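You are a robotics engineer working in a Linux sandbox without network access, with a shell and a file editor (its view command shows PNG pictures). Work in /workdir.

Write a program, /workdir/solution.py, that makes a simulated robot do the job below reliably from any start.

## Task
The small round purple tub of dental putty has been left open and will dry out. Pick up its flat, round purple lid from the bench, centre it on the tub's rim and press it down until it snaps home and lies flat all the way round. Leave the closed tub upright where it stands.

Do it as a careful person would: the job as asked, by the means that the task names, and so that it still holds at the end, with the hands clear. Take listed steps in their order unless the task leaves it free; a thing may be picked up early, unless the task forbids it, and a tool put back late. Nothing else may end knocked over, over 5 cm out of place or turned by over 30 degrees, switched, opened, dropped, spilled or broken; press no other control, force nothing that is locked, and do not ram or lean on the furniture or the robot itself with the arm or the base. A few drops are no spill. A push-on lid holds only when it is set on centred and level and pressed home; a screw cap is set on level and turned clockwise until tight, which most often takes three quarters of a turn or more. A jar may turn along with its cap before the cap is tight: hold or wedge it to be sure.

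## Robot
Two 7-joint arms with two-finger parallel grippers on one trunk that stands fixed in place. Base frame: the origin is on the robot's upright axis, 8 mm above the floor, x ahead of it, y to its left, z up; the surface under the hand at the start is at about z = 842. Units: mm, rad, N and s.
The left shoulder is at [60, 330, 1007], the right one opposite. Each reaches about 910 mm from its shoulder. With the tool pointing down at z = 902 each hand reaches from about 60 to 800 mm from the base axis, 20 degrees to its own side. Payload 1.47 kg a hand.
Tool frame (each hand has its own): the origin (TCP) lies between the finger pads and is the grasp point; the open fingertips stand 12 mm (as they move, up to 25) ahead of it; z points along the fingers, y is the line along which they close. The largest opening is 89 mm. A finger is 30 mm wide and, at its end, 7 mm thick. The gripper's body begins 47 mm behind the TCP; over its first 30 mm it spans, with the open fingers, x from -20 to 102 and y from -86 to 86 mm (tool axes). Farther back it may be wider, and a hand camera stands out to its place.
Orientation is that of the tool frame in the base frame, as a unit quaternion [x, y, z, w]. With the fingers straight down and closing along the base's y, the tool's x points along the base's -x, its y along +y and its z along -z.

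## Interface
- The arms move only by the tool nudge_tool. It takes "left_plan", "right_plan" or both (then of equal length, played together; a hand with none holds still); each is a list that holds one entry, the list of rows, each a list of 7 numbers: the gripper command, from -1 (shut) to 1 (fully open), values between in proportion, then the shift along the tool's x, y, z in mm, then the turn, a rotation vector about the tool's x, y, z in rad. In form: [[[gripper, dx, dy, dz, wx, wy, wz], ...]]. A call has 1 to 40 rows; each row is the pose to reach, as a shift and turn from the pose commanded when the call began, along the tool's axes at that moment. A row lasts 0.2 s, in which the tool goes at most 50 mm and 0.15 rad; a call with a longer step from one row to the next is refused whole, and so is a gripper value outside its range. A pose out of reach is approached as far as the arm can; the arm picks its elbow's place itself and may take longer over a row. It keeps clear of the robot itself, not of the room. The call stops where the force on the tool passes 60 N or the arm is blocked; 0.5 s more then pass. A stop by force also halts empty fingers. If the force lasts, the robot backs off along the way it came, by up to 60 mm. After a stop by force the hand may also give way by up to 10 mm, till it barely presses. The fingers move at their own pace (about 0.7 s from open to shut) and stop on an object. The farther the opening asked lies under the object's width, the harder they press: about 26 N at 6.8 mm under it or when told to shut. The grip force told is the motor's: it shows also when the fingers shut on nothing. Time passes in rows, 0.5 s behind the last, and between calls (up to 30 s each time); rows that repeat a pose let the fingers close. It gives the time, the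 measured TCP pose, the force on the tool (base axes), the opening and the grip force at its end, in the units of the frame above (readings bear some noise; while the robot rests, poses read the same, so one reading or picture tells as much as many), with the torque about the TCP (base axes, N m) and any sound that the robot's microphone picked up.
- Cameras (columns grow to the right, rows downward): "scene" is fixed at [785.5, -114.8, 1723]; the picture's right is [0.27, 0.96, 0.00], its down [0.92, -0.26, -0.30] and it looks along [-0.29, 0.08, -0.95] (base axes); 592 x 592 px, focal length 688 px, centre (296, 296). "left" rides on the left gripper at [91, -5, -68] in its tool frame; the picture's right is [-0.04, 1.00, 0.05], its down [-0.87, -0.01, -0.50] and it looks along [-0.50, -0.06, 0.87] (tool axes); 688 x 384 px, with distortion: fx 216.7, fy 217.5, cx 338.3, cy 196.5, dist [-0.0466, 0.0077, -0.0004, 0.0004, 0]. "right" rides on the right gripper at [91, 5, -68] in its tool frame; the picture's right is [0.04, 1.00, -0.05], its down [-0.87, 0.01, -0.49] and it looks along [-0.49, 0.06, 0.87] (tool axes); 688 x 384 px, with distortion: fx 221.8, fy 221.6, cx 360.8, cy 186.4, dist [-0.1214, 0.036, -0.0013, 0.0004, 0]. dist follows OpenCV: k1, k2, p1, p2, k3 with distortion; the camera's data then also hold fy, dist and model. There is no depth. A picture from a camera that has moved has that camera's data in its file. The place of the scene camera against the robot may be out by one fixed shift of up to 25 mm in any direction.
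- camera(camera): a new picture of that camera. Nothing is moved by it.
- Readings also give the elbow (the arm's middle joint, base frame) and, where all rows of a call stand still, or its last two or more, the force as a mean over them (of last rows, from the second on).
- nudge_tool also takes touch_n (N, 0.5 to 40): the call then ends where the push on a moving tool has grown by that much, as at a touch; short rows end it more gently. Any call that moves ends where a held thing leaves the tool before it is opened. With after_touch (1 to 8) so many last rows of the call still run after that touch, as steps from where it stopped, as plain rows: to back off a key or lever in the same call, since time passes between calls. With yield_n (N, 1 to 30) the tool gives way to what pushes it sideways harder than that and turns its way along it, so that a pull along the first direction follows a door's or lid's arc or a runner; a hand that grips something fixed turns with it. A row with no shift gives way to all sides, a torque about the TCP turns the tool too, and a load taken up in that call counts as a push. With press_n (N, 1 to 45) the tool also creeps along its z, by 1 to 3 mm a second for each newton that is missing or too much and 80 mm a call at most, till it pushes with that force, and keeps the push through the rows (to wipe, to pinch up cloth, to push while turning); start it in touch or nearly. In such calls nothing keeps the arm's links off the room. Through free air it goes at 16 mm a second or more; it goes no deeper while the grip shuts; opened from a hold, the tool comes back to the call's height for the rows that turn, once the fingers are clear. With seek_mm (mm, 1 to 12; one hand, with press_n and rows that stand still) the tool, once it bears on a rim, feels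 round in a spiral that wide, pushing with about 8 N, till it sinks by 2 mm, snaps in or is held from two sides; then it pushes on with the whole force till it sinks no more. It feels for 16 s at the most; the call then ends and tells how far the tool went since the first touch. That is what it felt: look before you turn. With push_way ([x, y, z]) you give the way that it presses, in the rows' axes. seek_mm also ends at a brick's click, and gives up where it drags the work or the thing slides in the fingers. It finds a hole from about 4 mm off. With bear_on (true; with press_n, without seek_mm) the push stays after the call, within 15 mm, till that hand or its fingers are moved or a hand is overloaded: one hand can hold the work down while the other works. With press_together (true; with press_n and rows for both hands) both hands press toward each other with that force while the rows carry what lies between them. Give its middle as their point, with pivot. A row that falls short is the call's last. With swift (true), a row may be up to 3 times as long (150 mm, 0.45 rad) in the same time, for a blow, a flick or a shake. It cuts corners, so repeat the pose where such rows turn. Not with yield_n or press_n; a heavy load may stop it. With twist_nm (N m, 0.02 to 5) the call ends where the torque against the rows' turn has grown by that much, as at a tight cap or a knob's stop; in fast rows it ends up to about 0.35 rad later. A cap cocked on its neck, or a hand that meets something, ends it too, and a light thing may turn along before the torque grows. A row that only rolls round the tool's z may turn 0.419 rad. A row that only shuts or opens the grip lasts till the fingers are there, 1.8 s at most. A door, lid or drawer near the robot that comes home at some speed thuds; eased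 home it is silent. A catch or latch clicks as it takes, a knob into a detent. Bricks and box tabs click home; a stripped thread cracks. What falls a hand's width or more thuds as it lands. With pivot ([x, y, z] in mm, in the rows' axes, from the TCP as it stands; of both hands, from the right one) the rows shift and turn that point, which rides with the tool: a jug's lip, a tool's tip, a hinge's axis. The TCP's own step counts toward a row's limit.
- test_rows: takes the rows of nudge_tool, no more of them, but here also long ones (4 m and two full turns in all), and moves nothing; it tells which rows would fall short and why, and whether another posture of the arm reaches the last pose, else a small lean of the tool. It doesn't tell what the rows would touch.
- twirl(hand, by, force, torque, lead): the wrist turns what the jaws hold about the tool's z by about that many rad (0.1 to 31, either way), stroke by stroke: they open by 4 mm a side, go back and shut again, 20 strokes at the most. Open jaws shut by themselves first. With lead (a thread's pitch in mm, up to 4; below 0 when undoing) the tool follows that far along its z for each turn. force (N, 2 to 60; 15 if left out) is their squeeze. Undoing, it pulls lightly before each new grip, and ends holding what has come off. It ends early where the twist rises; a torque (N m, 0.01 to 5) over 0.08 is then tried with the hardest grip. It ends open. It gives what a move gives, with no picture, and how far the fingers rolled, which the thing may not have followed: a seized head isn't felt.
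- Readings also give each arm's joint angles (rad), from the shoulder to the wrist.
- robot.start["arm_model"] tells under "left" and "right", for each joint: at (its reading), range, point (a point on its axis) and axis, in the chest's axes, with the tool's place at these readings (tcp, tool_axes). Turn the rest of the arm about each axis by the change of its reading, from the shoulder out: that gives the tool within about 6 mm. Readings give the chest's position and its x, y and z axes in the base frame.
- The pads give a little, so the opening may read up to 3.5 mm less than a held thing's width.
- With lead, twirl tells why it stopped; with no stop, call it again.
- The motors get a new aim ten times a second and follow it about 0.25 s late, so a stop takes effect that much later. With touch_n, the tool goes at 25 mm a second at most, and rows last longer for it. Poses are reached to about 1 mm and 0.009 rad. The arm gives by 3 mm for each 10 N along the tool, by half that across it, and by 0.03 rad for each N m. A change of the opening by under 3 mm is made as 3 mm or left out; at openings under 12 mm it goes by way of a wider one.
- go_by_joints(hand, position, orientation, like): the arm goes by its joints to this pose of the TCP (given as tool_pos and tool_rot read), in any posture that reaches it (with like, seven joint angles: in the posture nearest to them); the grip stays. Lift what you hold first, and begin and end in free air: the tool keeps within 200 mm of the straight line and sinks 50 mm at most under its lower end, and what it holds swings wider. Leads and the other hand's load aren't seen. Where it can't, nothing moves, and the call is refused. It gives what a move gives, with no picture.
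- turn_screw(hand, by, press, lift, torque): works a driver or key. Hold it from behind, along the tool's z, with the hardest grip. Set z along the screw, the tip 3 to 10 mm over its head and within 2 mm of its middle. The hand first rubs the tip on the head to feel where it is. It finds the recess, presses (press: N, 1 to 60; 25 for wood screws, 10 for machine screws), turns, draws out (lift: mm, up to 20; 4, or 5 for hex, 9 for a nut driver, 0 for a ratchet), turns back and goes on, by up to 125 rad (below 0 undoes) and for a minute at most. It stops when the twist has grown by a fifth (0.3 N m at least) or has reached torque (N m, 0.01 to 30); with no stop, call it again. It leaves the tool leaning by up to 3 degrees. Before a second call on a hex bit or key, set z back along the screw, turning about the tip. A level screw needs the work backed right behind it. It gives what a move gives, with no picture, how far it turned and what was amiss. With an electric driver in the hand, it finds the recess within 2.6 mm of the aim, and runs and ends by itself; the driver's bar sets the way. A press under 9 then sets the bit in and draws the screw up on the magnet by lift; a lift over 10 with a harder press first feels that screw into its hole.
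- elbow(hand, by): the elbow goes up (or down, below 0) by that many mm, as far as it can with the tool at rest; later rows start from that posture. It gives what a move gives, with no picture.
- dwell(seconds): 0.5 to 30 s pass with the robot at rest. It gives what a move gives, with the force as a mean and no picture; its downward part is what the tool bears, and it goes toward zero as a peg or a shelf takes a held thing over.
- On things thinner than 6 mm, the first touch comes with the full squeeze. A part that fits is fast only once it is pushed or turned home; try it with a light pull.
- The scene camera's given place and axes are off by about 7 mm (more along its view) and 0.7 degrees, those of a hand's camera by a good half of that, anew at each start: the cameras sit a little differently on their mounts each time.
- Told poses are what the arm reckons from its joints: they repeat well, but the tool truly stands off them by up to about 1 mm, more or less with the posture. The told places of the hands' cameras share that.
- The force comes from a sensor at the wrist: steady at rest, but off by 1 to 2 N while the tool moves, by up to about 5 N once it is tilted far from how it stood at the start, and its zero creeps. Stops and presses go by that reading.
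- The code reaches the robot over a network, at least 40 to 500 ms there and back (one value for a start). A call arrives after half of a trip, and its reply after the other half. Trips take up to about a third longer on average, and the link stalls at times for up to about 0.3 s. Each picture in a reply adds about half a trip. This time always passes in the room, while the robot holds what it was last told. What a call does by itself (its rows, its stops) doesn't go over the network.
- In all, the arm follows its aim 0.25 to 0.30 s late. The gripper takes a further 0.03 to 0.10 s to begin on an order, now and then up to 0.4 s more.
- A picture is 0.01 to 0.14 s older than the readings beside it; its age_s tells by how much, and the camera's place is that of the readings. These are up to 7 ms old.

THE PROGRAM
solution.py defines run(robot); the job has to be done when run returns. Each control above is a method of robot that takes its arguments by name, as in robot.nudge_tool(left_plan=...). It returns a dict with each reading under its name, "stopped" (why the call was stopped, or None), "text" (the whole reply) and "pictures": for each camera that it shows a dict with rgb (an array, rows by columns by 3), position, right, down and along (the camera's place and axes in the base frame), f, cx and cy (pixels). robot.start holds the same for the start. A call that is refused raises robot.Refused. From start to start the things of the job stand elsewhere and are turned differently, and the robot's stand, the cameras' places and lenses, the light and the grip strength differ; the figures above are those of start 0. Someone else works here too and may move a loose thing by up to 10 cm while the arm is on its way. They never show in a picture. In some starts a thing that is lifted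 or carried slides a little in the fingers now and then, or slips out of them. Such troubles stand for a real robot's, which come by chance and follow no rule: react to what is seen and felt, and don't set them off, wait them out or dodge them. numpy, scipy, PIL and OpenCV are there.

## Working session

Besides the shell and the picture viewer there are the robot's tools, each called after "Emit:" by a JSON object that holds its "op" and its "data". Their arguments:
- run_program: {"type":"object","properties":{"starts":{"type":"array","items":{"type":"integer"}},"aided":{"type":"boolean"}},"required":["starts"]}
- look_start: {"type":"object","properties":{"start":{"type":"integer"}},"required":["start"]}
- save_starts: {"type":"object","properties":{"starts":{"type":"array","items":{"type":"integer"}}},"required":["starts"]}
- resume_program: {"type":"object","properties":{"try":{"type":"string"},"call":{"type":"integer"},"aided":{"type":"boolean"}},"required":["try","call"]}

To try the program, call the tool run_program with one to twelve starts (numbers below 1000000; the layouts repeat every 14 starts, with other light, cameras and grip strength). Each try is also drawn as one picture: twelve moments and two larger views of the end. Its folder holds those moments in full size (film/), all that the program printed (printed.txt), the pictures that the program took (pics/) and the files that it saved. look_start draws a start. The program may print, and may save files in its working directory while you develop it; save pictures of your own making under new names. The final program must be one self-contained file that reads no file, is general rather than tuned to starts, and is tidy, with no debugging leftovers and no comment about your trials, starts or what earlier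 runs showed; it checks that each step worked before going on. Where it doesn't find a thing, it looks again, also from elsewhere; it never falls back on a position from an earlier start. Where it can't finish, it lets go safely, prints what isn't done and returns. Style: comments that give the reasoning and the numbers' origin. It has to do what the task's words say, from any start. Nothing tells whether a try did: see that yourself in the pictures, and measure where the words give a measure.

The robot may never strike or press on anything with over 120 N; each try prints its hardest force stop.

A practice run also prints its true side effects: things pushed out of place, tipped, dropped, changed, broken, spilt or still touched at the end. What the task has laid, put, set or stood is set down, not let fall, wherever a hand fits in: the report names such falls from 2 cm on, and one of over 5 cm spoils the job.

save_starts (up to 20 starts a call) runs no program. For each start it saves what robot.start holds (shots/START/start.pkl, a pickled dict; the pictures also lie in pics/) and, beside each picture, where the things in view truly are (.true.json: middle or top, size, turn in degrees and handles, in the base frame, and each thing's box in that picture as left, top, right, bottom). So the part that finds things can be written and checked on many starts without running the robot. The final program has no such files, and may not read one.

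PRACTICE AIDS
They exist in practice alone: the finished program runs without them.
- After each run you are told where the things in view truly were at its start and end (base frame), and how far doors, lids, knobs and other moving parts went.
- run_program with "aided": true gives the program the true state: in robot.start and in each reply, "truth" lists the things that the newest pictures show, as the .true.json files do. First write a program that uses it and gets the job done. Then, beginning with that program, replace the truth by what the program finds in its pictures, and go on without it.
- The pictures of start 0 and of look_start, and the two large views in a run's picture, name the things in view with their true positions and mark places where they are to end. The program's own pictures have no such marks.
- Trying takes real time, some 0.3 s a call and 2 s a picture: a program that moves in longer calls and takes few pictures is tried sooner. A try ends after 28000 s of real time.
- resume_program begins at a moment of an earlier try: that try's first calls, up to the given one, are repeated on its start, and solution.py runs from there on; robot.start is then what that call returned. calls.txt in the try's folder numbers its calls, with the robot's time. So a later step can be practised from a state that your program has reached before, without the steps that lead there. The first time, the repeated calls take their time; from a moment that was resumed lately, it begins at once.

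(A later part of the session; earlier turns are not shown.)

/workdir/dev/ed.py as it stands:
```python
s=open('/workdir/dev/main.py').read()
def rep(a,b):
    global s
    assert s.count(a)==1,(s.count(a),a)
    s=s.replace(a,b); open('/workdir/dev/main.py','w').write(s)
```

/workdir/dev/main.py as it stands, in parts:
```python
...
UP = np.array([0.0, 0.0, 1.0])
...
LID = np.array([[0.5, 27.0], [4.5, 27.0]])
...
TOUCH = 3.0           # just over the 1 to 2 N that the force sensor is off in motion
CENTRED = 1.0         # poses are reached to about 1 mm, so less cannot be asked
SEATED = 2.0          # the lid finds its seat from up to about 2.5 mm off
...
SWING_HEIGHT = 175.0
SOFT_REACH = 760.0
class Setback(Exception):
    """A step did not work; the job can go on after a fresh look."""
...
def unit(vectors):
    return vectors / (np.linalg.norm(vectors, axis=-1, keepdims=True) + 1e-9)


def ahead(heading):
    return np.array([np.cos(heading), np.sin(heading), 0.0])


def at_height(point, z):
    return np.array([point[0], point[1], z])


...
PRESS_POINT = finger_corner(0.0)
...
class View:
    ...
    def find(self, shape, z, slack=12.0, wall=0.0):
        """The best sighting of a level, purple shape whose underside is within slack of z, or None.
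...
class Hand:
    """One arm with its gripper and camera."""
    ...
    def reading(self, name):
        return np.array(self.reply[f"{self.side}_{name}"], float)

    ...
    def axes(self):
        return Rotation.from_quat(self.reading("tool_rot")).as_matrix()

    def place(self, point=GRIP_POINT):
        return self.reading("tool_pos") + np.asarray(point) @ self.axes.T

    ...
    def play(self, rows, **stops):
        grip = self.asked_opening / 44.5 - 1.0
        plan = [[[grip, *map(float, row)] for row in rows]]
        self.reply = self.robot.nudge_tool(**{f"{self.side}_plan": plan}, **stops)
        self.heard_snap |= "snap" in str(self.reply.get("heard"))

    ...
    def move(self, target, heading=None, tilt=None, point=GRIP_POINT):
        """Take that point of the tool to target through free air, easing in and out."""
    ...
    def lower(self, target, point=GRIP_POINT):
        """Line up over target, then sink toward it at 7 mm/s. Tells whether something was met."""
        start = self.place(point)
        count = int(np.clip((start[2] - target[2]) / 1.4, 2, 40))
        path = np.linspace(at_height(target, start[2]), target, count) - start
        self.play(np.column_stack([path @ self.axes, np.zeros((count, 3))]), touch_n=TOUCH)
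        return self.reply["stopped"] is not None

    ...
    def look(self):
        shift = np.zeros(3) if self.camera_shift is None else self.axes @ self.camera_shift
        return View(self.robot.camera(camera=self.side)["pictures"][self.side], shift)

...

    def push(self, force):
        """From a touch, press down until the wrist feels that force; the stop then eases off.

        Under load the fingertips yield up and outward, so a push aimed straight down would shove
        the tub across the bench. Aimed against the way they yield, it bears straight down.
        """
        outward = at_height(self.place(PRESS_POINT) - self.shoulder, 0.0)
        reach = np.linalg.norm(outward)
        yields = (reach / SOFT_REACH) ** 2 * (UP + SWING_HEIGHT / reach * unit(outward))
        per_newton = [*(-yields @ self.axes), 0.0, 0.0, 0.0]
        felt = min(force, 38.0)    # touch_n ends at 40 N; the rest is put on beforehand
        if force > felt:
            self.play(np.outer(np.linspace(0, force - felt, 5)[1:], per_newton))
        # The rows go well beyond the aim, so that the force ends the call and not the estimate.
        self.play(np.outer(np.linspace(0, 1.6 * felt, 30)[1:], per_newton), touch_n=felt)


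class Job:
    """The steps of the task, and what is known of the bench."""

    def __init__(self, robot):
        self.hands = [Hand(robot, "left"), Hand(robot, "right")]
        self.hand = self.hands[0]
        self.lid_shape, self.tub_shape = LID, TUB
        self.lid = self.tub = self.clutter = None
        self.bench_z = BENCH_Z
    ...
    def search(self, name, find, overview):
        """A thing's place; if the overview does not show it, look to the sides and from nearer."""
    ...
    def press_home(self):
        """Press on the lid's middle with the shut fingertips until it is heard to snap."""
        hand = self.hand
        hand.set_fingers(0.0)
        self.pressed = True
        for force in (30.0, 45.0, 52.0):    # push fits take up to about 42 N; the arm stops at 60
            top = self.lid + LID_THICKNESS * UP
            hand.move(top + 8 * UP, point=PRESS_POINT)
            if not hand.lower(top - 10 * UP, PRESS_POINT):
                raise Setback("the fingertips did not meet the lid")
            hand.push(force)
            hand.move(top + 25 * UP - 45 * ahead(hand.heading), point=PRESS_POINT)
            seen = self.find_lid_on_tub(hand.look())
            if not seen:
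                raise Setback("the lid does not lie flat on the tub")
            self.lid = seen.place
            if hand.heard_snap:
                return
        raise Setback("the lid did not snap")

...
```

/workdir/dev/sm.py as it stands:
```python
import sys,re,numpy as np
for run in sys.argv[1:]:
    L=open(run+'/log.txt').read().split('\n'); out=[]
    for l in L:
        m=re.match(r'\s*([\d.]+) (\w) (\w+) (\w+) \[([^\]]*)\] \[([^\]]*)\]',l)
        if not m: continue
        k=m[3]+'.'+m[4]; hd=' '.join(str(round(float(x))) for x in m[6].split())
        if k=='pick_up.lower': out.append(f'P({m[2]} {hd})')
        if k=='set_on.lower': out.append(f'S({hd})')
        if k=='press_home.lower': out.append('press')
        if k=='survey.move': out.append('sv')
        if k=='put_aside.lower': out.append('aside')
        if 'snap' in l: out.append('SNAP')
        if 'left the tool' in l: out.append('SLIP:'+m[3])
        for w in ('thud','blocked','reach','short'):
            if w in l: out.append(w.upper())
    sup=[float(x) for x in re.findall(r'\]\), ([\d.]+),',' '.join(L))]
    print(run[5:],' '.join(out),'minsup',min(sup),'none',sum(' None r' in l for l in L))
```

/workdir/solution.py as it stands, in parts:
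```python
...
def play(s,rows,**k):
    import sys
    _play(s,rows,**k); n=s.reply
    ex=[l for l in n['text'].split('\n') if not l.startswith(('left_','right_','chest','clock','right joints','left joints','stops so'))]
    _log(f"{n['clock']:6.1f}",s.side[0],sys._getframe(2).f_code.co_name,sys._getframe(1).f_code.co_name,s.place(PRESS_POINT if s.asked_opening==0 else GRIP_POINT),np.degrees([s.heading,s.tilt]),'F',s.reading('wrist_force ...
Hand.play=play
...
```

Emit:
{"op": "run_program", "data": {"starts": [507,70532,70539,70530,513,501]}}

```text
start 507: the program ran to its end; ended at 73 s after 37 calls; force stops 0; side effects: none; picture: runs/023_start507/film.png
truly, at the start (base frame, mm): putty tub middle [744.0, 98.0, 858.0], turned 49.0 degrees; end lamp lower arm middle [566.0, -275.0, 1120.0], turned to 0.0 degrees (shut -30.0, open 30.0); end lamp swivel middle [535.0, -296.0, 888.0], turned to 0.0 degrees (shut -70.0, open 70.0); teaching lamp lower arm middle [602.0, 519.0, 1104.0], turned to 0.0 degrees (shut -30.0, open 30.0); teaching lamp swivel middle [548.0, 497.0, 888.0], turned to -0.0 degrees (shut -70.0, open 70.0); strip bag middle [663.0, 781.0, 849.0], turned 111.0 degrees; mixing tip middle [696.0, 627.0, 846.0], turned -157.0 degrees; cotton roll box lid middle [725.0, 568.0, 903.0], turned to -0.0 degrees (shut 0.0, open 115.0); cotton roll box middle [725.0, 568.0, 871.0], turned 91.0 degrees; wedge box lid middle [749.0, 639.0, 866.0], turned to -0.0 degrees (shut 0.0, open 115.0); loose tip cap middle [746.0, 702.0, 847.0], turned -119.0 degrees; syringe screw plunger middle [688.0, 434.0, 936.0], turned to 0.0 degrees (shut 0.0, open 360.0); wedge box middle [749.0, 639.0, 853.0], turned 73.0 degrees; enamel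 syringe middle [669.0, 432.0, 883.0], turned 102.0 degrees; syringe screw plunger middle [707.0, 436.0, 936.0], turned to -0.0 degrees (shut 0.0, open 360.0); enamel syringe middle [688.0, 434.0, 883.0], turned 89.0 degrees
truly, at the end (base frame, mm): end lamp lower arm middle [566.0, -275.0, 1120.0], turned to 0.0 degrees (shut -30.0, open 30.0); end lamp swivel middle [535.0, -296.0, 888.0], turned to 0.0 degrees (shut -70.0, open 70.0); putty tub lid middle [742.0, 98.0, 877.0], turned 142.0 degrees; syringe screw plunger middle [696.0, 259.0, 936.0], turned to -0.0 degrees (shut 0.0, open 360.0); dentine syringe middle [696.0, 259.0, 883.0], turned 104.0 degrees; syringe screw plunger middle [692.0, 293.0, 936.0], turned to -0.0 degrees (shut 0.0, open 360.0); syringe screw plunger middle [735.0, 264.0, 936.0], turned to -0.0 degrees (shut 0.0, open 360.0); syringe screw plunger middle [711.0, 295.0, 936.0], turned to -0.0 degrees (shut 0.0, open 360.0); syringe cap middle [696.0, 259.0, 853.0], turned 104.0 degrees; dentine syringe middle [692.0, 293.0, 883.0], turned 100.0 degrees; syringe screw plunger middle [754.0, 266.0, 936.0], turned to 0.0 degrees (shut 0.0, open 360.0); dentine syringe middle [735.0, 264.0, 883.0], turned 102.0 degrees; syringe screw plunger middle [730.0, 298.0, 936.0], turned to -0.0 degrees (shut 0.0, open 360.0); dentine syringe rack middle [723.0, 280.0, 874.0], turned 97.0 degrees; dentine syringe middle [711.0, 295.0, 883.0], turned 87.0 degrees; dappen dish middle [818.0, -28.0, 849.0], turned 39.0 degrees
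truly, parts that move: end lamp lower arm turns from -30 (shut) to 30 (open) degrees: 0 at the start, 0 to 0 on the way, 0 at the end; end lamp swivel turns from -70 (shut) to 70 (open) degrees: 0 at the start, 0 to 0 on the way, 0 at the end; teaching lamp lower arm turns from -30 (shut) to 30 (open) degrees: 0 at the start, 0 to 0 on the way, 0 at the end; teaching lamp swivel turns from -70 (shut) to 70 (open) degrees: -0 at the start, -0 to -0 on the way, -0 at the end; cotton roll box lid turns from 0 (shut) to 115 (open) degrees: -0 at the start, -0 to -0 on the way, -0 at the end; wedge box lid turns from 0 (shut) to 115 (open) degrees: -0 at the start, -0 to -0 on the way, -0 at the end; syringe screw plunger turns from 0 (shut) to 360 (open) degrees: 0 at the start, 0 to 0 on the way, 0 at the end; syringe screw plunger turns from 0 (shut) to 360 (open) degrees: -0 at the start, -0 to -0 on the way, -0 at the end
The lid has snapped home and lies flat on the tub.

start 70532: the program ran to its end; ended at 65 s after 37 calls; force stops 0; side effects: none; picture: runs/023_start70532/film.png
truly, at the start (base frame, mm): putty tub middle [818.0, 36.0, 858.0], turned -164.0 degrees; end lamp lower arm middle [572.0, -333.0, 1119.0], turned to 0.0 degrees (shut -30.0, open 30.0); end lamp swivel middle [539.0, -352.0, 887.0], turned to 0.0 degrees (shut -70.0, open 70.0); syringe screw plunger middle [733.0, 192.0, 935.0], turned to 0.0 degrees (shut 0.0, open 360.0); syringe screw plunger middle [731.0, 226.0, 935.0], turned to 0.0 degrees (shut 0.0, open 360.0); teaching lamp lower arm middle [654.0, 457.0, 1103.0], turned to 0.0 degrees (shut -30.0, open 30.0); syringe screw plunger middle [750.0, 227.0, 935.0], turned to 0.0 degrees (shut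 0.0, open 360.0); dentine syringe middle [733.0, 192.0, 882.0], turned 101.0 degrees; dentine syringe middle [731.0, 226.0, 882.0], turned 97.0 degrees; syringe screw plunger middle [718.0, 332.0, 935.0], turned to -0.0 degrees (shut 0.0, open 360.0); syringe screw plunger middle [772.0, 195.0, 935.0], turned to 0.0 degrees (shut 0.0, open 360.0)
truly, at the end (base frame, mm): end lamp lower arm middle [572.0, -333.0, 1119.0], turned to 0.0 degrees (shut -30.0, open 30.0); end lamp swivel middle [539.0, -352.0, 887.0], turned to 0.0 degrees (shut -70.0, open 70.0); syringe screw plunger middle [733.0, 192.0, 935.0], turned to 0.0 degrees (shut 0.0, open 360.0); syringe screw plunger middle [731.0, 226.0, 935.0], turned to 0.0 degrees (shut 0.0, open 360.0); dentine syringe middle [733.0, 192.0, 882.0], turned 101.0 degrees; syringe screw plunger middle [750.0, 227.0, 935.0], turned to 0.0 degrees (shut 0.0, open 360.0); syringe screw plunger middle [772.0, 195.0, 935.0], turned to 0.0 degrees (shut 0.0, open 360.0); dentine syringe middle [731.0, 226.0, 882.0], turned 97.0 degrees; syringe cap middle [733.0, 192.0, 853.0], turned 101.0 degrees; syringe screw plunger middle [770.0, 229.0, 935.0], turned to 0.0 degrees (shut 0.0, open 360.0); syringe screw plunger middle [791.0, 196.0, 935.0], turned to 0.0 degrees (shut 0.0, open 360.0); dentine syringe middle [750.0, 227.0, 882.0], turned 84.0 degrees; dentine syringe middle [772.0, 195.0, 882.0], turned 99.0 degrees; dentine syringe rack middle [761.0, 211.0, 874.0], turned 94.0 degrees; syringe cap middle [731.0, 226.0, 853.0], turned 97.0 degrees; putty tub lid middle [817.0, 36.0, 877.0], turned 107.0 degrees
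truly, parts that move: end lamp lower arm turns from -30 (shut) to 30 (open) degrees: 0 at the start, 0 to 0 on the way, 0 at the end; end lamp swivel turns from -70 (shut) to 70 (open) degrees: 0 at the start, 0 to 0 on the way, 0 at the end; syringe screw plunger turns from 0 (shut) to 360 (open) degrees: 0 at the start, 0 to 0 on the way, 0 at the end; syringe screw plunger turns from 0 (shut) to 360 (open) degrees: 0 at the start, 0 to 0 on the way, 0 at the end; teaching lamp lower arm turns from -30 (shut) to 30 (open) degrees: 0 at the start, 0 to 0 on the way, 0 at the end; syringe screw plunger turns from 0 (shut) to 360 (open) degrees: 0 at the start, 0 to 0 on the way, 0 at the end; syringe screw plunger turns from 0 (shut) to 360 (open) degrees: -0 at the start, -0 to -0 on the way, -0 at the end; syringe screw plunger turns from 0 (shut) to 360 (open) degrees: 0 at the start, 0 to 0 on the way, 0 at the end
The lid has snapped home and lies flat on the tub.

start 70539: the program ran to its end; ended at 62 s after 37 calls; force stops 0; side effects: none; picture: runs/023_start70539/film.png
truly, at the start (base frame, mm): putty tub middle [753.0, 122.0, 860.0], turned -42.0 degrees; end lamp lower arm middle [594.0, -208.0, 1121.0], turned to 0.0 degrees (shut -30.0, open 30.0); end lamp swivel middle [565.0, -231.0, 889.0], turned to 0.0 degrees (shut -70.0, open 70.0); putty tub lid middle [764.0, -46.0, 847.0], turned 109.0 degrees; syringe screw plunger middle [692.0, 332.0, 937.0], turned to 0.0 degrees (shut 0.0, open 360.0); syringe screw plunger middle [686.0, 366.0, 937.0], turned to 0.0 degrees (shut 0.0, open 360.0); dentine syringe middle [692.0, 332.0, 884.0], turned 107.0 degrees; syringe screw plunger middle [705.0, 369.0, 937.0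], turned to 0.0 degrees (shut 0.0, open 360.0); dentine syringe middle [686.0, 366.0, 884.0], turned 103.0 degrees; syringe screw plunger middle [730.0, 339.0, 937.0], turned to 0.0 degrees (shut 0.0, open 360.0)
truly, at the end (base frame, mm): end lamp lower arm middle [594.0, -208.0, 1121.0], turned to 0.0 degrees (shut -30.0, open 30.0); end lamp swivel middle [565.0, -231.0, 889.0], turned to 0.0 degrees (shut -70.0, open 70.0); putty tub lid middle [751.0, 122.0, 879.0], turned 136.0 degrees; syringe screw plunger middle [692.0, 332.0, 937.0], turned to 0.0 degrees (shut 0.0, open 360.0); dentine syringe middle [692.0, 332.0, 884.0], turned 107.0 degrees; syringe screw plunger middle [686.0, 366.0, 937.0], turned to 0.0 degrees (shut 0.0, open 360.0); loose tip cap middle [839.0, -35.0, 849.0], turned -156.0 degrees; felt polishing pad middle [816.0, 162.0, 850.0], turned 139.0 degrees; syringe screw plunger middle [730.0, 339.0, 937.0], turned to 0.0 degrees (shut 0.0, open 360.0); dappen dish middle [845.0, 20.0, 850.0], turned 93.0 degrees; syringe cap middle [692.0, 332.0, 855.0], turned 107.0 degrees; syringe screw plunger middle [705.0, 369.0, 937.0], turned to 0.0 degrees (shut 0.0, open 360.0); dentine syringe middle [686.0, 366.0, 884.0], turned 103.0 degrees; syringe screw plunger middle [750.0, 343.0, 937.0], turned to 0.0 degrees (shut 0.0, open 360.0); dentine syringe middle [730.0, 339.0, 884.0], turned 105.0 degrees
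truly, parts that move: end lamp lower arm turns from -30 (shut) to 30 (open) degrees: 0 at the start, 0 to 0 on the way, 0 at the end; end lamp swivel turns from -70 (shut) to 70 (open) degrees: 0 at the start, 0 to 0 on the way, 0 at the end; syringe screw plunger turns from 0 (shut) to 360 (open) degrees: 0 at the start, 0 to 0 on the way, 0 at the end; syringe screw plunger turns from 0 (shut) to 360 (open) degrees: 0 at the start, 0 to 0 on the way, 0 at the end; syringe screw plunger turns from 0 (shut) to 360 (open) degrees: 0 at the start, 0 to 0 on the way, 0 at the end; syringe screw plunger turns from 0 (shut) to 360 (open) degrees: 0 at the start, 0 to 0 on the way, 0 at the end; teaching lamp lower arm turns from -30 (shut) to 30 (open) degrees: 0 at the start, 0 to 0 on the way, 0 at the end; teaching lamp swivel turns from -70 (shut) to 70 (open) degrees: -0 at the start, -0 to -0 on the way, -0 at the end
The lid has snapped home and lies flat on the tub.

start 70530: the program ran to its end; ended at 94 s after 48 calls; force stops 0; side effects: none; picture: runs/023_start70530/film.png
truly, at the start (base frame, mm): putty tub middle [832.0, 80.0, 872.0], turned 10.0 degrees; end lamp lower arm middle [579.0, -346.0, 1133.0], turned to 0.0 degrees (shut -30.0, open 30.0); end lamp swivel middle [546.0, -365.0, 902.0], turned to 0.0 degrees (shut -70.0, open 70.0); teaching lamp lower arm middle [670.0, 444.0, 1118.0], turned to 0.0 degrees (shut -30.0, open 30.0); teaching lamp swivel middle [615.0, 426.0, 902.0], turned to -0.0 degrees (shut -70.0, open 70.0); strip bag middle [749.0, 701.0, 863.0], turned 107.0 degrees; putty tub lid middle [759.0, -217.0, 859.0], turned 75.0 degrees; cotton roll box lid middle [796.0, 484.0, 921.0], turned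 to -0.0 degrees (shut 0.0, open 115.0); mixing tip middle [771.0, 545.0, 860.0], turned -161.0 degrees; dappen dish middle [718.0, 422.0, 867.0], turned 116.0 degrees; syringe screw plunger middle [730.0, 352.0, 950.0], turned to -0.0 degrees (shut 0.0, open 360.0)
truly, at the end (base frame, mm): putty tub middle [832.0, 80.0, 872.0], turned 10.0 degrees; syringe screw plunger middle [745.0, 178.0, 950.0], turned to 0.0 degrees (shut 0.0, open 360.0); syringe screw plunger middle [744.0, 212.0, 950.0], turned to 0.0 degrees (shut 0.0, open 360.0); dentine syringe middle [745.0, 178.0, 896.0], turned 100.0 degrees; syringe screw plunger middle [763.0, 213.0, 950.0], turned to 0.0 degrees (shut 0.0, open 360.0); dentine syringe middle [744.0, 212.0, 896.0], turned 96.0 degrees; syringe screw plunger middle [784.0, 180.0, 950.0], turned to 0.0 degrees (shut 0.0, open 360.0); teaching lamp lower arm middle [670.0, 444.0, 1118.0], turned to 0.0 degrees (shut -30.0, open 30.0); teaching lamp swivel middle [615.0, 426.0, 902.0], turned to -0.0 degrees (shut -70.0, open 70.0); syringe screw plunger middle [783.0, 214.0, 950.0], turned to 0.0 degrees (shut 0.0, open 360.0); dentine syringe middle [763.0, 213.0, 896.0], turned 83.0 degrees; dentine syringe middle [784.0, 180.0, 896.0], turned 98.0 degrees; syringe screw plunger middle [804.0, 181.0, 950.0], turned to 0.0 degrees (shut 0.0, open 360.0); end lamp lower arm middle [579.0, -346.0, 1133.0], turned to 0.0 degrees (shut -30.0, open 30.0); dentine syringe rack middle [774.0, 196.0, 888.0], turned 93.0 degrees; dentine syringe middle [783.0, 214.0, 896.0], turned 94.0 degrees
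truly, parts that move: end lamp lower arm turns from -30 (shut) to 30 (open) degrees: 0 at the start, 0 to 0 on the way, 0 at the end; end lamp swivel turns from -70 (shut) to 70 (open) degrees: 0 at the start, 0 to 0 on the way, 0 at the end; teaching lamp lower arm turns from -30 (shut) to 30 (open) degrees: 0 at the start, 0 to 0 on the way, 0 at the end; teaching lamp swivel turns from -70 (shut) to 70 (open) degrees: -0 at the start, -0 to -0 on the way, -0 at the end; cotton roll box lid turns from 0 (shut) to 115 (open) degrees: -0 at the start, -0 to -0 on the way, -0 at the end; syringe screw plunger turns from 0 (shut) to 360 (open) degrees: -0 at the start, -0 to -0 on the way, -0 at the end; syringe screw plunger turns from 0 (shut) to 360 (open) degrees: 0 at the start, 0 to 0 on the way, 0 at the end; syringe screw plunger turns from 0 (shut) to 360 (open) degrees: 0 at the start, 0 to 0 on the way, 0 at the end
The lid has snapped home and lies flat on the tub.

start 513: the program ran to its end; ended at 146 s after 76 calls; force stops 0; side effects: none; picture: runs/023_start513/film.png
truly, at the start (base frame, mm): putty tub middle [762.0, 96.0, 874.0], turned -36.0 degrees; end lamp lower arm middle [622.0, -288.0, 1135.0], turned to 0.0 degrees (shut -30.0, open 30.0); end lamp swivel middle [589.0, -307.0, 903.0], turned to 0.0 degrees (shut -70.0, open 70.0)
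truly, at the end (base frame, mm): putty tub middle [751.0, 90.0, 874.0], turned -37.0 degrees; putty tub lid middle [751.0, 90.0, 893.0], turned -162.0 degrees; end lamp lower arm middle [622.0, -288.0, 1135.0], turned to 0.0 degrees (shut -30.0, open 30.0); end lamp swivel middle [589.0, -307.0, 903.0], turned to 0.0 degrees (shut -70.0, open 70.0); syringe screw plunger middle [783.0, 238.0, 952.0], turned to 0.0 degrees (shut 0.0, open 360.0); teaching lamp swivel middle [650.0, 484.0, 903.0], turned to -0.0 degrees (shut -70.0, open 70.0); dentine syringe middle [783.0, 238.0, 898.0], turned 101.0 degrees; syringe screw plunger middle [781.0, 271.0, 952.0], turned to 0.0 degrees (shut 0.0, open 360.0); teaching lamp lower arm middle [704.0, 503.0, 1120.0], turned to 0.0 degrees (shut -30.0, open 30.0); syringe screw plunger middle [822.0, 240.0, 952.0], turned to 0.0 degrees (shut 0.0, open 360.0); dentine syringe middle [781.0, 271.0, 898.0], turned 97.0 degrees; syringe screw plunger middle [800.0, 273.0, 952.0], turned to 0.0 degrees (shut 0.0, open 360.0); dentine syringe middle [822.0, 240.0, 898.0], turned 99.0 degrees; dentine syringe middle [800.0, 273.0, 898.0], turned 84.0 degrees; dentine syringe rack middle [811.0, 256.0, 890.0], turned 94.0 degrees; syringe screw plunger middle [820.0, 274.0, 952.0], turned to 0.0 degrees (shut 0.0, open 360.0)
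truly, parts that move: end lamp lower arm turns from -30 (shut) to 30 (open) degrees: 0 at the start, 0 to 0 on the way, 0 at the end; end lamp swivel turns from -70 (shut) to 70 (open) degrees: 0 at the start, 0 to 0 on the way, 0 at the end; teaching lamp swivel turns from -70 (shut) to 70 (open) degrees: -0 at the start, -0 to -0 on the way, -0 at the end; teaching lamp lower arm turns from -30 (shut) to 30 (open) degrees: 0 at the start, 0 to 0 on the way, 0 at the end; syringe screw plunger turns from 0 (shut) to 360 (open) degrees: 0 at the start, 0 to 0 on the way, 0 at the end; syringe screw plunger turns from 0 (shut) to 360 (open) degrees: 0 at the start, 0 to 0 on the way, 0 at the end; syringe screw plunger turns from 0 (shut) to 360 (open) degrees: 0 at the start, 0 to 0 on the way, 0 at the end; syringe screw plunger turns from 0 (shut) to 360 (open) degrees: 0 at the start, 0 to 0 on the way, 0 at the end
Setback: the lid has slipped out of the fingers.
Setback: the lid has slipped out of the fingers.
The lid has snapped home and lies flat on the tub.

start 501: the program ran to its end; ended at 82 s after 51 calls; force stops 0; side effects: none; picture: runs/023_start501/film.png
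truly, at the start (base frame, mm): putty tub middle [738.0, 100.0, 865.0], turned 110.0 degrees; end lamp lower arm middle [618.0, -311.0, 1126.0], turned to 0.0 degrees (shut -30.0, open 30.0); teaching lamp lower arm middle [624.0, 484.0, 1110.0], turned to 0.0 degrees (shut -30.0, open 30.0); syringe screw plunger middle [728.0, 228.0, 942.0], turned to 0.0 degrees (shut 0.0, open 360.0); syringe screw plunger middle [723.0, 261.0, 942.0], turned to 0.0 degrees (shut 0.0, open 360.0); syringe screw plunger middle [700.0, 365.0, 942.0], turned to -0.0 degrees (shut 0.0, open 360.0); syringe screw plunger middle [742.0, 264.0, 942.0], turned to 0.0 degrees (shut 0.0, open 360.0); end lamp swivel middle [588.0, -333.0, 894.0], turned to 0.0 degrees (shut -70.0, open 70.0); teaching lamp swivel middle [572.0, 460.0, 894.0], turned to -0.0 degrees (shut -70.0, open 70.0); syringe screw plunger middle [694.0, 399.0, 942.0], turned to -0.0 degrees (shut 0.0, open 360.0); dentine syringe middle [728.0, 228.0, 889.0], turned 106.0 degrees; dentine syringe middle [723.0, 261.0, 889.0], turned 102.0 degrees; syringe screw plunger middle [719.0, 368.0, 942.0], turned to -0.0 degrees (shut 0.0, open 360.0); syringe screw plunger middle [766.0, 234.0, 942.0], turned to 0.0 degrees (shut 0.0, open 360.0); syringe screw plunger middle [761.0, 267.0, 942.0], turned to 0.0 degrees (shut 0.0, open 360.0); syringe screw plunger middle [714.0, 402.0, 942.0], turned to 0.0 degrees (shut 0.0, open 360.0)
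truly, at the end (base frame, mm): putty tub middle [736.0, 99.0, 865.0], turned 110.0 degrees; putty tub lid middle [735.0, 99.0, 885.0], turned 137.0 degrees; end lamp lower arm middle [618.0, -311.0, 1126.0], turned to 0.0 degrees (shut -30.0, open 30.0); syringe screw plunger middle [728.0, 228.0, 942.0], turned to 0.0 degrees (shut 0.0, open 360.0); end lamp swivel middle [588.0, -333.0, 894.0], turned to 0.0 degrees (shut -70.0, open 70.0); syringe screw plunger middle [723.0, 261.0, 942.0], turned to 0.0 degrees (shut 0.0, open 360.0); dentine syringe middle [728.0, 228.0, 889.0], turned 106.0 degrees; syringe screw plunger middle [742.0, 264.0, 942.0], turned to 0.0 degrees (shut 0.0, open 360.0); syringe screw plunger middle [766.0, 234.0, 942.0], turned to 0.0 degrees (shut 0.0, open 360.0); dentine syringe middle [723.0, 261.0, 889.0], turned 102.0 degrees; syringe cap middle [728.0, 228.0, 860.0], turned 106.0 degrees; syringe screw plunger middle [761.0, 267.0, 942.0], turned to 0.0 degrees (shut 0.0, open 360.0); dentine syringe middle [742.0, 264.0, 889.0], turned 89.0 degrees; syringe screw plunger middle [786.0, 237.0, 942.0], turned to 0.0 degrees (shut 0.0, open 360.0); dentine syringe middle [766.0, 234.0, 889.0], turned 104.0 degrees; syringe cap middle [723.0, 261.0, 860.0], turned 102.0 degrees
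truly, parts that move: end lamp lower arm turns from -30 (shut) to 30 (open) degrees: 0 at the start, 0 to 0 on the way, 0 at the end; teaching lamp lower arm turns from -30 (shut) to 30 (open) degrees: 0 at the start, 0 to 0 on the way, 0 at the end; syringe screw plunger turns from 0 (shut) to 360 (open) degrees: 0 at the start, 0 to 0 on the way, 0 at the end; syringe screw plunger turns from 0 (shut) to 360 (open) degrees: 0 at the start, 0 to 0 on the way, 0 at the end; syringe screw plunger turns from 0 (shut) to 360 (open) degrees: -0 at the start, -0 to -0 on the way, -0 at the end; syringe screw plunger turns from 0 (shut) to 360 (open) degrees: 0 at the start, 0 to 0 on the way, 0 at the end; end lamp swivel turns from -70 (shut) to 70 (open) degrees: 0 at the start, 0 to 0 on the way, 0 at the end; teaching lamp swivel turns from -70 (shut) to 70 (open) degrees: -0 at the start, -0 to -0 on the way, -0 at the end
Setback: the lid has slipped out of the fingers.
The lid has snapped home and lies flat on the tub.
```

```bash
cd /workdir && python dev/sm.py runs/023*; cat > dev/pr.py <<'E'
import sys,glob,re,numpy as np
np.set_printoptions(precision=1,suppress=True,linewidth=200)
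for run in sys.argv[1:]:
    try: L=[l for l in open(run+'/log.txt').read().split('\n') if 'look ' not in l]
    except: continue
    last=None;cur=None
    for l in L:
        if 'find lid' in l and 'array' in l:
            p=np.array([float(x) for x in re.search(r'array\(\[([^\]]*)\]',l)[1].split(',')])
            if cur: print(run[5:],cur,'shift',(p-last)[:2]); cur=None
            last=p
        if 'press_home push' in l and 'stopped' in l:
            cur=f"{l.split()[1]} {re.findall(r'\[([^\]]*)\]',l)[1]} q {np.round(eval(re.search(r'q (\[[^\]]*\])',l)[1]),2).tolist()} row {re.search(r'row (\d+)',l)[1]} {'snap' if 'snap' in l else ''}"
E
python dev/pr.py runs/01[3-9]* runs/02* | grep -E ' r |start7053[12]|start12[03]|start114'; grep -n . runs/023_start513/calls.txt | tail -20 | cut -c1-150
```

```text
023_start501 sv P(l -31 50) SLIP:sight_tub P(l 2 45) S(14 45) press SNAP minsup 0.88 none 0
023_start507 sv P(l -28 45) S(14 45) press SNAP minsup 0.83 none 0
023_start513 sv sv P(r -26 45) SLIP:sight_tub P(r -22 45) SLIP:sight_tub P(r -2 45) S(18 45) press press SNAP minsup 0.83 none 0
023_start70530 sv sv P(r -35 50) S(23 50) press press SNAP minsup 0.83 none 0
023_start70532 sv P(l -38 50) S(2 50) press SNAP minsup 0.88 none 0
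023_start70539 sv P(l -11 45) S(16 45) press SNAP minsup 0.88 none 0
017_start23 r 12.9 45.  q [-2.25, -0.91, 2.68, 1.29, -0.01, 0.22, 0.52] row 21  shift [-6.2 -2.2]
017_start23 r 12.9 45.  q [-2.2, -0.9, 2.62, 1.35, 0.07, 0.15, 0.49] row 22 snap shift [-1.9 -0.7]
018_start114 l 17. 50. q [-1.73, -0.99, 2.0, 1.86, 0.64, 0.16, 0.5] row 22 snap shift [-1.3  0.3]
018_start120 l 20.4 45.  q [-0.01, 0.73, 0.46, 1.46, -1.37, 0.72, 1.59] row 22 snap shift [-2.4 -0.8]
018_start121 r 17.7 45.  q [-2.21, -0.93, 2.63, 1.28, 0.34, 0.21, 0.16] row 22 snap shift [-0.6 -0.8]
018_start123 l 14.3 50.  q [-1.8, -1.03, 2.04, 1.77, 0.72, 0.16, 0.4] row 22 snap shift [-1.9  0.2]
018_start124 r 23.5 50.  q [-2.42, -1.14, 2.74, 0.94, 0.61, 0.19, -0.23] row 22 snap shift [-1.5 -1.3]
019_start12 r 23.4 50.  q [-2.34, -1.18, 2.57, 0.91, 0.86, 0.27, -0.34] row 20 snap shift [-1.3 -1.1]
022_start70531 l 13.9 45.  q [-0.06, 0.36, 0.67, 1.99, -1.43, 0.74, 1.86] row 25  shift [-2.7 -0.7]
022_start70531 l 13.9 45.  q [-0.03, 0.34, 0.64, 2.0, -1.46, 0.72, 1.9] row 25 snap shift [-0.3 -0.2]
022_start70532 l  2.4 50.  q [-2.06, -1.19, 2.15, 1.31, 0.91, 0.24, 0.13] row 21 snap shift [-0.4 -0.1]
023_start513 r 17.7 45.  q [-2.2, -0.93, 2.62, 1.3, 0.4, 0.19, 0.11] row 22  shift [-5.2 -1.9]
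023_start513 r 17.7 45.  q [-2.17, -0.92, 2.61, 1.35, 0.47, 0.13, 0.06] row 22 snap shift [-5.6 -2.8]
023_start70530 r 22.9 50.  q [-2.41, -1.13, 2.74, 0.96, 0.56, 0.18, -0.17] row 22  shift [-0.1 -1. ]
023_start70530 r 22.9 50.  q [-2.4, -1.13, 2.73, 0.98, 0.62, 0.14, -0.23] row 21 snap shift [0.2 0.4]
023_start70532 l  2.3 50.  q [-2.07, -1.19, 2.15, 1.31, 0.93, 0.23, 0.1] row 21 snap shift [-0.9  0.5]
57:57 107.3 s nudge_tool
58:58 107.6 s camera
59:59 109.7 s nudge_tool
60:60 111.0 s nudge_tool
61:61 111.3 s camera
62:62 113.9 s nudge_tool
63:63 115.2 s nudge_tool
64:64 117.9 s nudge_tool
65:65 123.1 s nudge_tool
66:66 124.8 s nudge_tool
67:67 125.1 s camera
68:68 126.9 s nudge_tool
69:69 129.6 s nudge_tool
70:70 131.2 s nudge_tool
71:71 136.6 s nudge_tool
72:72 138.3 s nudge_tool
73:73 138.8 s camera
74:74 140.4 s nudge_tool
75:75 142.4 s nudge_tool
76:76 145.8 s nudge_tool
```

```bash
cd /workdir && cat > dev/x6.py <<'E'
np.set_printoptions(precision=1,suppress=True,linewidth=200)
def _hand(robot):
    side='left' if robot.start['left_opening']<5 else 'right'
    h=Hand.__new__(Hand); h.robot=robot; h.side=side; h.sign=1 if side=='left' else -1; h.reply=robot.start; h.asked_opening=0.0
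    z=h.axes[:,2]; h.heading=np.arctan2(z[1],z[0]); h.tilt=np.arccos(-z[2]); h.camera_shift=None; h.heard_snap=False; h.shoulder=np.array([60,330*h.sign,1007.])
    return h
E
cat > dev/x7.py <<'E'
def run(robot):
    h=_hand(robot); p0=h.place(PRESS_POINT); f0=h.reading('wrist_force'); A=h.axes
    l0=h.look().find(LID,p0[2]-6,15); l0=l0 and l0.place
    out=at_height(p0-h.shoulder,0); r=np.linalg.norm(out); y=(r/SOFT_REACH)**2*(UP+SWING_HEIGHT/r*unit(out)); tot=np.zeros(3)
    for k in [1]*6+[-1]*6:
        d=-y*5*k; tot+=d
        h.play(np.outer([.25,.5,.75,1],[*(d@A),0,0,0]))
        print('cmd',tot,'moved',h.place(PRESS_POINT)-p0,'F',h.reading('wrist_force')-f0,'rot',np.degrees(Rotation.from_matrix(h.axes@A.T).as_rotvec()))
E
cat dev/main.py dev/x6.py dev/x7.py > solution.py
```

```text
(no output)
```

Emit:
{"op": "resume_program", "data": {"try": "023_start513", "call": 64}}

```text
start 513: the program ran to its end; ended at 140 s after 13 calls; force stops 0; side effects: none; picture: runs/024_start513/film.png
truly, at the start (base frame, mm): putty tub middle [762.0, 96.0, 874.0], turned -36.0 degrees; end lamp lower arm middle [622.0, -288.0, 1135.0], turned to 0.0 degrees (shut -30.0, open 30.0); end lamp swivel middle [589.0, -307.0, 903.0], turned to 0.0 degrees (shut -70.0, open 70.0)
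truly, at the end (base frame, mm): putty tub middle [762.0, 95.0, 874.0], turned -36.0 degrees; putty tub lid middle [762.0, 96.0, 894.0], turned -162.0 degrees; syringe screw plunger middle [783.0, 238.0, 952.0], turned to 0.0 degrees (shut 0.0, open 360.0); dentine syringe middle [783.0, 238.0, 898.0], turned 101.0 degrees; syringe screw plunger middle [822.0, 240.0, 952.0], turned to 0.0 degrees (shut 0.0, open 360.0); felt polishing pad middle [878.0, 46.0, 864.0], turned 137.0 degrees; dentine syringe middle [822.0, 240.0, 898.0], turned 99.0 degrees; syringe screw plunger middle [841.0, 241.0, 952.0], turned to 0.0 degrees (shut 0.0, open 360.0); syringe cap middle [783.0, 238.0, 869.0], turned 101.0 degrees; dentine syringe middle [841.0, 241.0, 898.0], turned 86.0 degrees; syringe screw plunger middle [781.0, 271.0, 952.0], turned to 0.0 degrees (shut 0.0, open 360.0); dentine syringe rack middle [811.0, 256.0, 890.0], turned 94.0 degrees; syringe cap middle [822.0, 240.0, 869.0], turned 99.0 degrees; syringe screw plunger middle [800.0, 273.0, 952.0], turned to 0.0 degrees (shut 0.0, open 360.0); dentine syringe middle [781.0, 271.0, 898.0], turned 97.0 degrees; syringe screw plunger middle [820.0, 274.0, 952.0], turned to 0.0 degrees (shut 0.0, open 360.0)
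truly, parts that move: end lamp lower arm turns from -30 (shut) to 30 (open) degrees: 0 at the start, 0 to 0 on the way, 0 at the end; end lamp swivel turns from -70 (shut) to 70 (open) degrees: 0 at the start, 0 to 0 on the way, 0 at the end; teaching lamp swivel turns from -70 (shut) to 70 (open) degrees: -0 at the start, -0 to -0 on the way, -0 at the end; teaching lamp lower arm turns from -30 (shut) to 30 (open) degrees: 0 at the start, 0 to 0 on the way, 0 at the end; syringe screw plunger turns from 0 (shut) to 360 (open) degrees: 0 at the start, 0 to 0 on the way, 0 at the end; syringe screw plunger turns from 0 (shut) to 360 (open) degrees: 0 at the start, 0 to 0 on the way, 0 at the end; syringe screw plunger turns from 0 (shut) to 360 (open) degrees: 0 at the start, 0 to 0 on the way, 0 at the end; syringe screw plunger turns from 0 (shut) to 360 (open) degrees: 0 at the start, 0 to 0 on the way, 0 at the end
cmd [-1.1 -0.6 -5.8] moved [-0.6 -0.6 -0.6] F [0.4 0.4 4.9] rot [ 0.3 -0.6  0.2]
cmd [ -2.1  -1.3 -11.7] moved [-0.7 -0.6 -0.8] F [0.3 0.3 9.4] rot [ 0.5 -0.9  0.1]
cmd [ -3.2  -1.9 -17.5] moved [-0.6 -0.6 -0.9] F [ 0.5  0.2 13.4] rot [ 0.6 -1.4  0.2]
cmd [ -4.3  -2.6 -23.4] moved [-0.5 -0.5 -0.8] F [ 0.7  0.4 18.3] rot [ 0.9 -1.7  0.3]
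cmd [ -5.3  -3.2 -29.2] moved [-0.4 -0.5 -0.9] F [ 0.6  0.4 22.9] rot [ 1.2 -2.3  0.2]
cmd [ -6.4  -3.9 -35.1] moved [ 0.3  0.2 -0.3] F [0.1 0.3 1.7] rot [ 1.4 -3.   0.3]
cmd [ -5.3  -3.2 -29.2] moved [0.9 0.4 4. ] F [-0.1  0.  -1. ] rot [ 1.5 -2.8  0.2]
cmd [ -4.3  -2.6 -23.4] moved [ 2.   0.8 10.3] F [ 0.   0.1 -1.1] rot [ 1.5 -2.8  0.2]
cmd [ -3.2  -1.9 -17.5] moved [ 2.1  1.2 16.3] F [-0.1  0.1 -0.9] rot [ 1.4 -2.8  0.3]
cmd [ -2.1  -1.3 -11.7] moved [ 3.4  1.8 22.6] F [ 0.   0.  -1.1] rot [ 1.5 -2.8  0.2]
cmd [-1.1 -0.6 -5.8] moved [ 3.9  2.9 28.4] F [-0.2  0.  -0.9] rot [ 1.5 -2.8  0.2]
cmd [ 0.  0. -0.] moved [ 4.7  3.1 33.6] F [ 0.   0.2 -1. ] rot [ 1.5 -2.8  0.2]
```

```bash
cd /workdir && cat > dev/x7.py <<'E'
def txt(h): return [l[:170] for l in h.reply['text'].split('\n') if not l.startswith(('left_','right_','chest','clock','right joints','left joints','stops so'))]
def run(robot):
    h=_hand(robot); p0=h.place(PRESS_POINT)
    for force in (30,45,52):
        f0=h.reading('wrist_force'); A=h.axes
        out=at_height(p0-h.shoulder,0); r=np.linalg.norm(out); y=(r/SOFT_REACH)**2*(UP+SWING_HEIGHT/r*unit(out))
        step=np.array([*(-y*15@A),0,0,0])
        h.play(np.outer([.25,.5,.75,1],step)); F=h.reading('wrist_force')-f0
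        print('pre',h.place(PRESS_POINT)-p0,F,txt(h))
        peak=force/F[2]-1
        h.play(np.outer([*np.linspace(0,peak,15)[1:],peak,peak,*np.linspace(peak,-1.2,18)],step),touch_n=40)
        print('post',h.place(PRESS_POINT)-p0,h.reading('wrist_force')-f0,txt(h))
        h.move(p0+25*UP-45*ahead(h.heading),point=PRESS_POINT); l=h.look().find(LID,p0[2]-6,15); print('lid',l.place)
        h.move(p0+8*UP,point=PRESS_POINT); h.lower(p0-10*UP,PRESS_POINT)
    h.move(p0+25*UP,point=PRESS_POINT)
E
cat dev/main.py dev/x6.py dev/x7.py > solution.py
```

```text
(no output)
```

Emit:
{"op": "resume_program", "data": {"try": "023_start513", "call": 64}}

```text
start 513: the program ran to its end; ended at 164 s after 19 calls; force stops 0; side effects: none; picture: runs/025_start513/film.png
truly, at the start (base frame, mm): putty tub middle [762.0, 96.0, 874.0], turned -36.0 degrees; end lamp lower arm middle [622.0, -288.0, 1135.0], turned to 0.0 degrees (shut -30.0, open 30.0); end lamp swivel middle [589.0, -307.0, 903.0], turned to 0.0 degrees (shut -70.0, open 70.0)
truly, at the end (base frame, mm): putty tub lid middle [758.0, 94.0, 893.0], turned -163.0 degrees; syringe screw plunger middle [783.0, 238.0, 952.0], turned to 0.0 degrees (shut 0.0, open 360.0); dentine syringe middle [783.0, 238.0, 898.0], turned 101.0 degrees; felt polishing pad middle [878.0, 46.0, 864.0], turned 137.0 degrees; syringe screw plunger middle [822.0, 240.0, 952.0], turned to 0.0 degrees (shut 0.0, open 360.0); dentine syringe middle [822.0, 240.0, 898.0], turned 99.0 degrees; syringe cap middle [783.0, 238.0, 869.0], turned 101.0 degrees; syringe screw plunger middle [841.0, 241.0, 952.0], turned to 0.0 degrees (shut 0.0, open 360.0); dentine syringe middle [841.0, 241.0,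 898.0], turned 86.0 degrees; syringe screw plunger middle [781.0, 271.0, 952.0], turned to 0.0 degrees (shut 0.0, open 360.0); dentine syringe rack middle [811.0, 256.0, 890.0], turned 94.0 degrees; syringe cap middle [822.0, 240.0, 869.0], turned 99.0 degrees; syringe screw plunger middle [800.0, 273.0, 952.0], turned to 0.0 degrees (shut 0.0, open 360.0); dentine syringe middle [781.0, 271.0, 898.0], turned 97.0 degrees; syringe cap middle [841.0, 241.0, 869.0], turned 86.0 degrees; dentine syringe middle [800.0, 273.0, 898.0], turned 84.0 degrees
truly, parts that move: end lamp lower arm turns from -30 (shut) to 30 (open) degrees: 0 at the start, 0 to 0 on the way, 0 at the end; end lamp swivel turns from -70 (shut) to 70 (open) degrees: 0 at the start, 0 to 0 on the way, 0 at the end; syringe screw plunger turns from 0 (shut) to 360 (open) degrees: 0 at the start, 0 to 0 on the way, 0 at the end; syringe screw plunger turns from 0 (shut) to 360 (open) degrees: 0 at the start, 0 to 0 on the way, 0 at the end; syringe screw plunger turns from 0 (shut) to 360 (open) degrees: 0 at the start, 0 to 0 on the way, 0 at the end; syringe screw plunger turns from 0 (shut) to 360 (open) degrees: 0 at the start, 0 to 0 on the way, 0 at the end; syringe screw plunger turns from 0 (shut) to 360 (open) degrees: 0 at the start, 0 to 0 on the way, 0 at the end; syringe screw plunger turns from 0 (shut) to 360 (open) degrees: 0 at the start, 0 to 0 on the way, 0 at the end
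pre [-0.3 -0.3 -0.7] [ 0.5  0.3 13.2] []
post [-0.1  0.4  2.7] [ 0.1 -0.1 -1. ] []
lid [764.4  94.6 893.5]
pre [ 0.2 -0.5 -0.7] [ 0.6 -0.3 12.9] []
post [0.7 0.4 2.6] [-0.2 -0.1 -1. ] ['heard: snap']
lid [763.7  94.6 892.5]
pre [-0.2 -0.4 -1.9] [ 1.1  0.3 12.9] []
post [ 0.9  0.5 -1.3] [-0.3 -0.1  1.5] ["stopped in row 15 (right hand): the force on the tool changed by as much as was asked; the commanded pose now lies on the row's line, as far along as the tool got"]
lid [760.2  93.1 892.5]
```

```bash
cd /workdir && PYTHONPATH=dev python - <<'E'
import ed
from ed import rep
a=ed.s.index('    def push(self, force):'); b=ed.s.index('class Job:')
rep(ed.s[a:b],'''    def push(self, force):
        """From a touch, press down with that force and ease off again.

        Under load the fingertips yield up and outward, so a push aimed straight down would shove
        the tub across the bench, as would the sudden release after a stop by force. The aim
        therefore goes against the way they yield, and comes back along the same line.
        """
        outward = at_height(self.place(PRESS_POINT) - self.shoulder, 0.0)
        reach = np.linalg.norm(outward)
        yields = (reach / SOFT_REACH) ** 2 * (UP + SWING_HEIGHT / reach * unit(outward))
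        preload = [*(-PRELOAD * yields @ self.axes), 0.0, 0.0, 0.0]
        before = self.reading("wrist_force")[2]
        self.play(np.outer(np.linspace(0, 1, 5)[1:], preload))
        felt = self.reading("wrist_force")[2] - before
        if felt < PRELOAD / 3:
            raise Setback("the lid does not bear the fingertips")
        # The arm gives like a spring, so the force felt now tells how much deeper to aim.
        deepest = force / felt - 1.0
        depths = [*np.linspace(0, deepest, 15)[1:], deepest, *np.linspace(deepest, -1.2, 18)]
        self.play(np.outer(depths, preload), touch_n=40.0)    # a guard, short of the stop at 60 N


''')
rep('''CENTRED = 1.0 ''','''PRELOAD = 16.0        # the first part of a press; with touch_n's 40 N on top it stays under 60 N
CENTRED = 1.0 ''')
rep('''(30.0, 45.0, 52.0):    # push fits take up to about 42 N; the arm stops at 60''','''(30.0, 44.0, 51.0):    # push fits take up to about 42 N''')
E
awk 'length>100{print FILENAME": "FNR": "length}' dev/main.py; cat dev/main.py dev/dbg.py > solution.py
```

```text
(no output)
```

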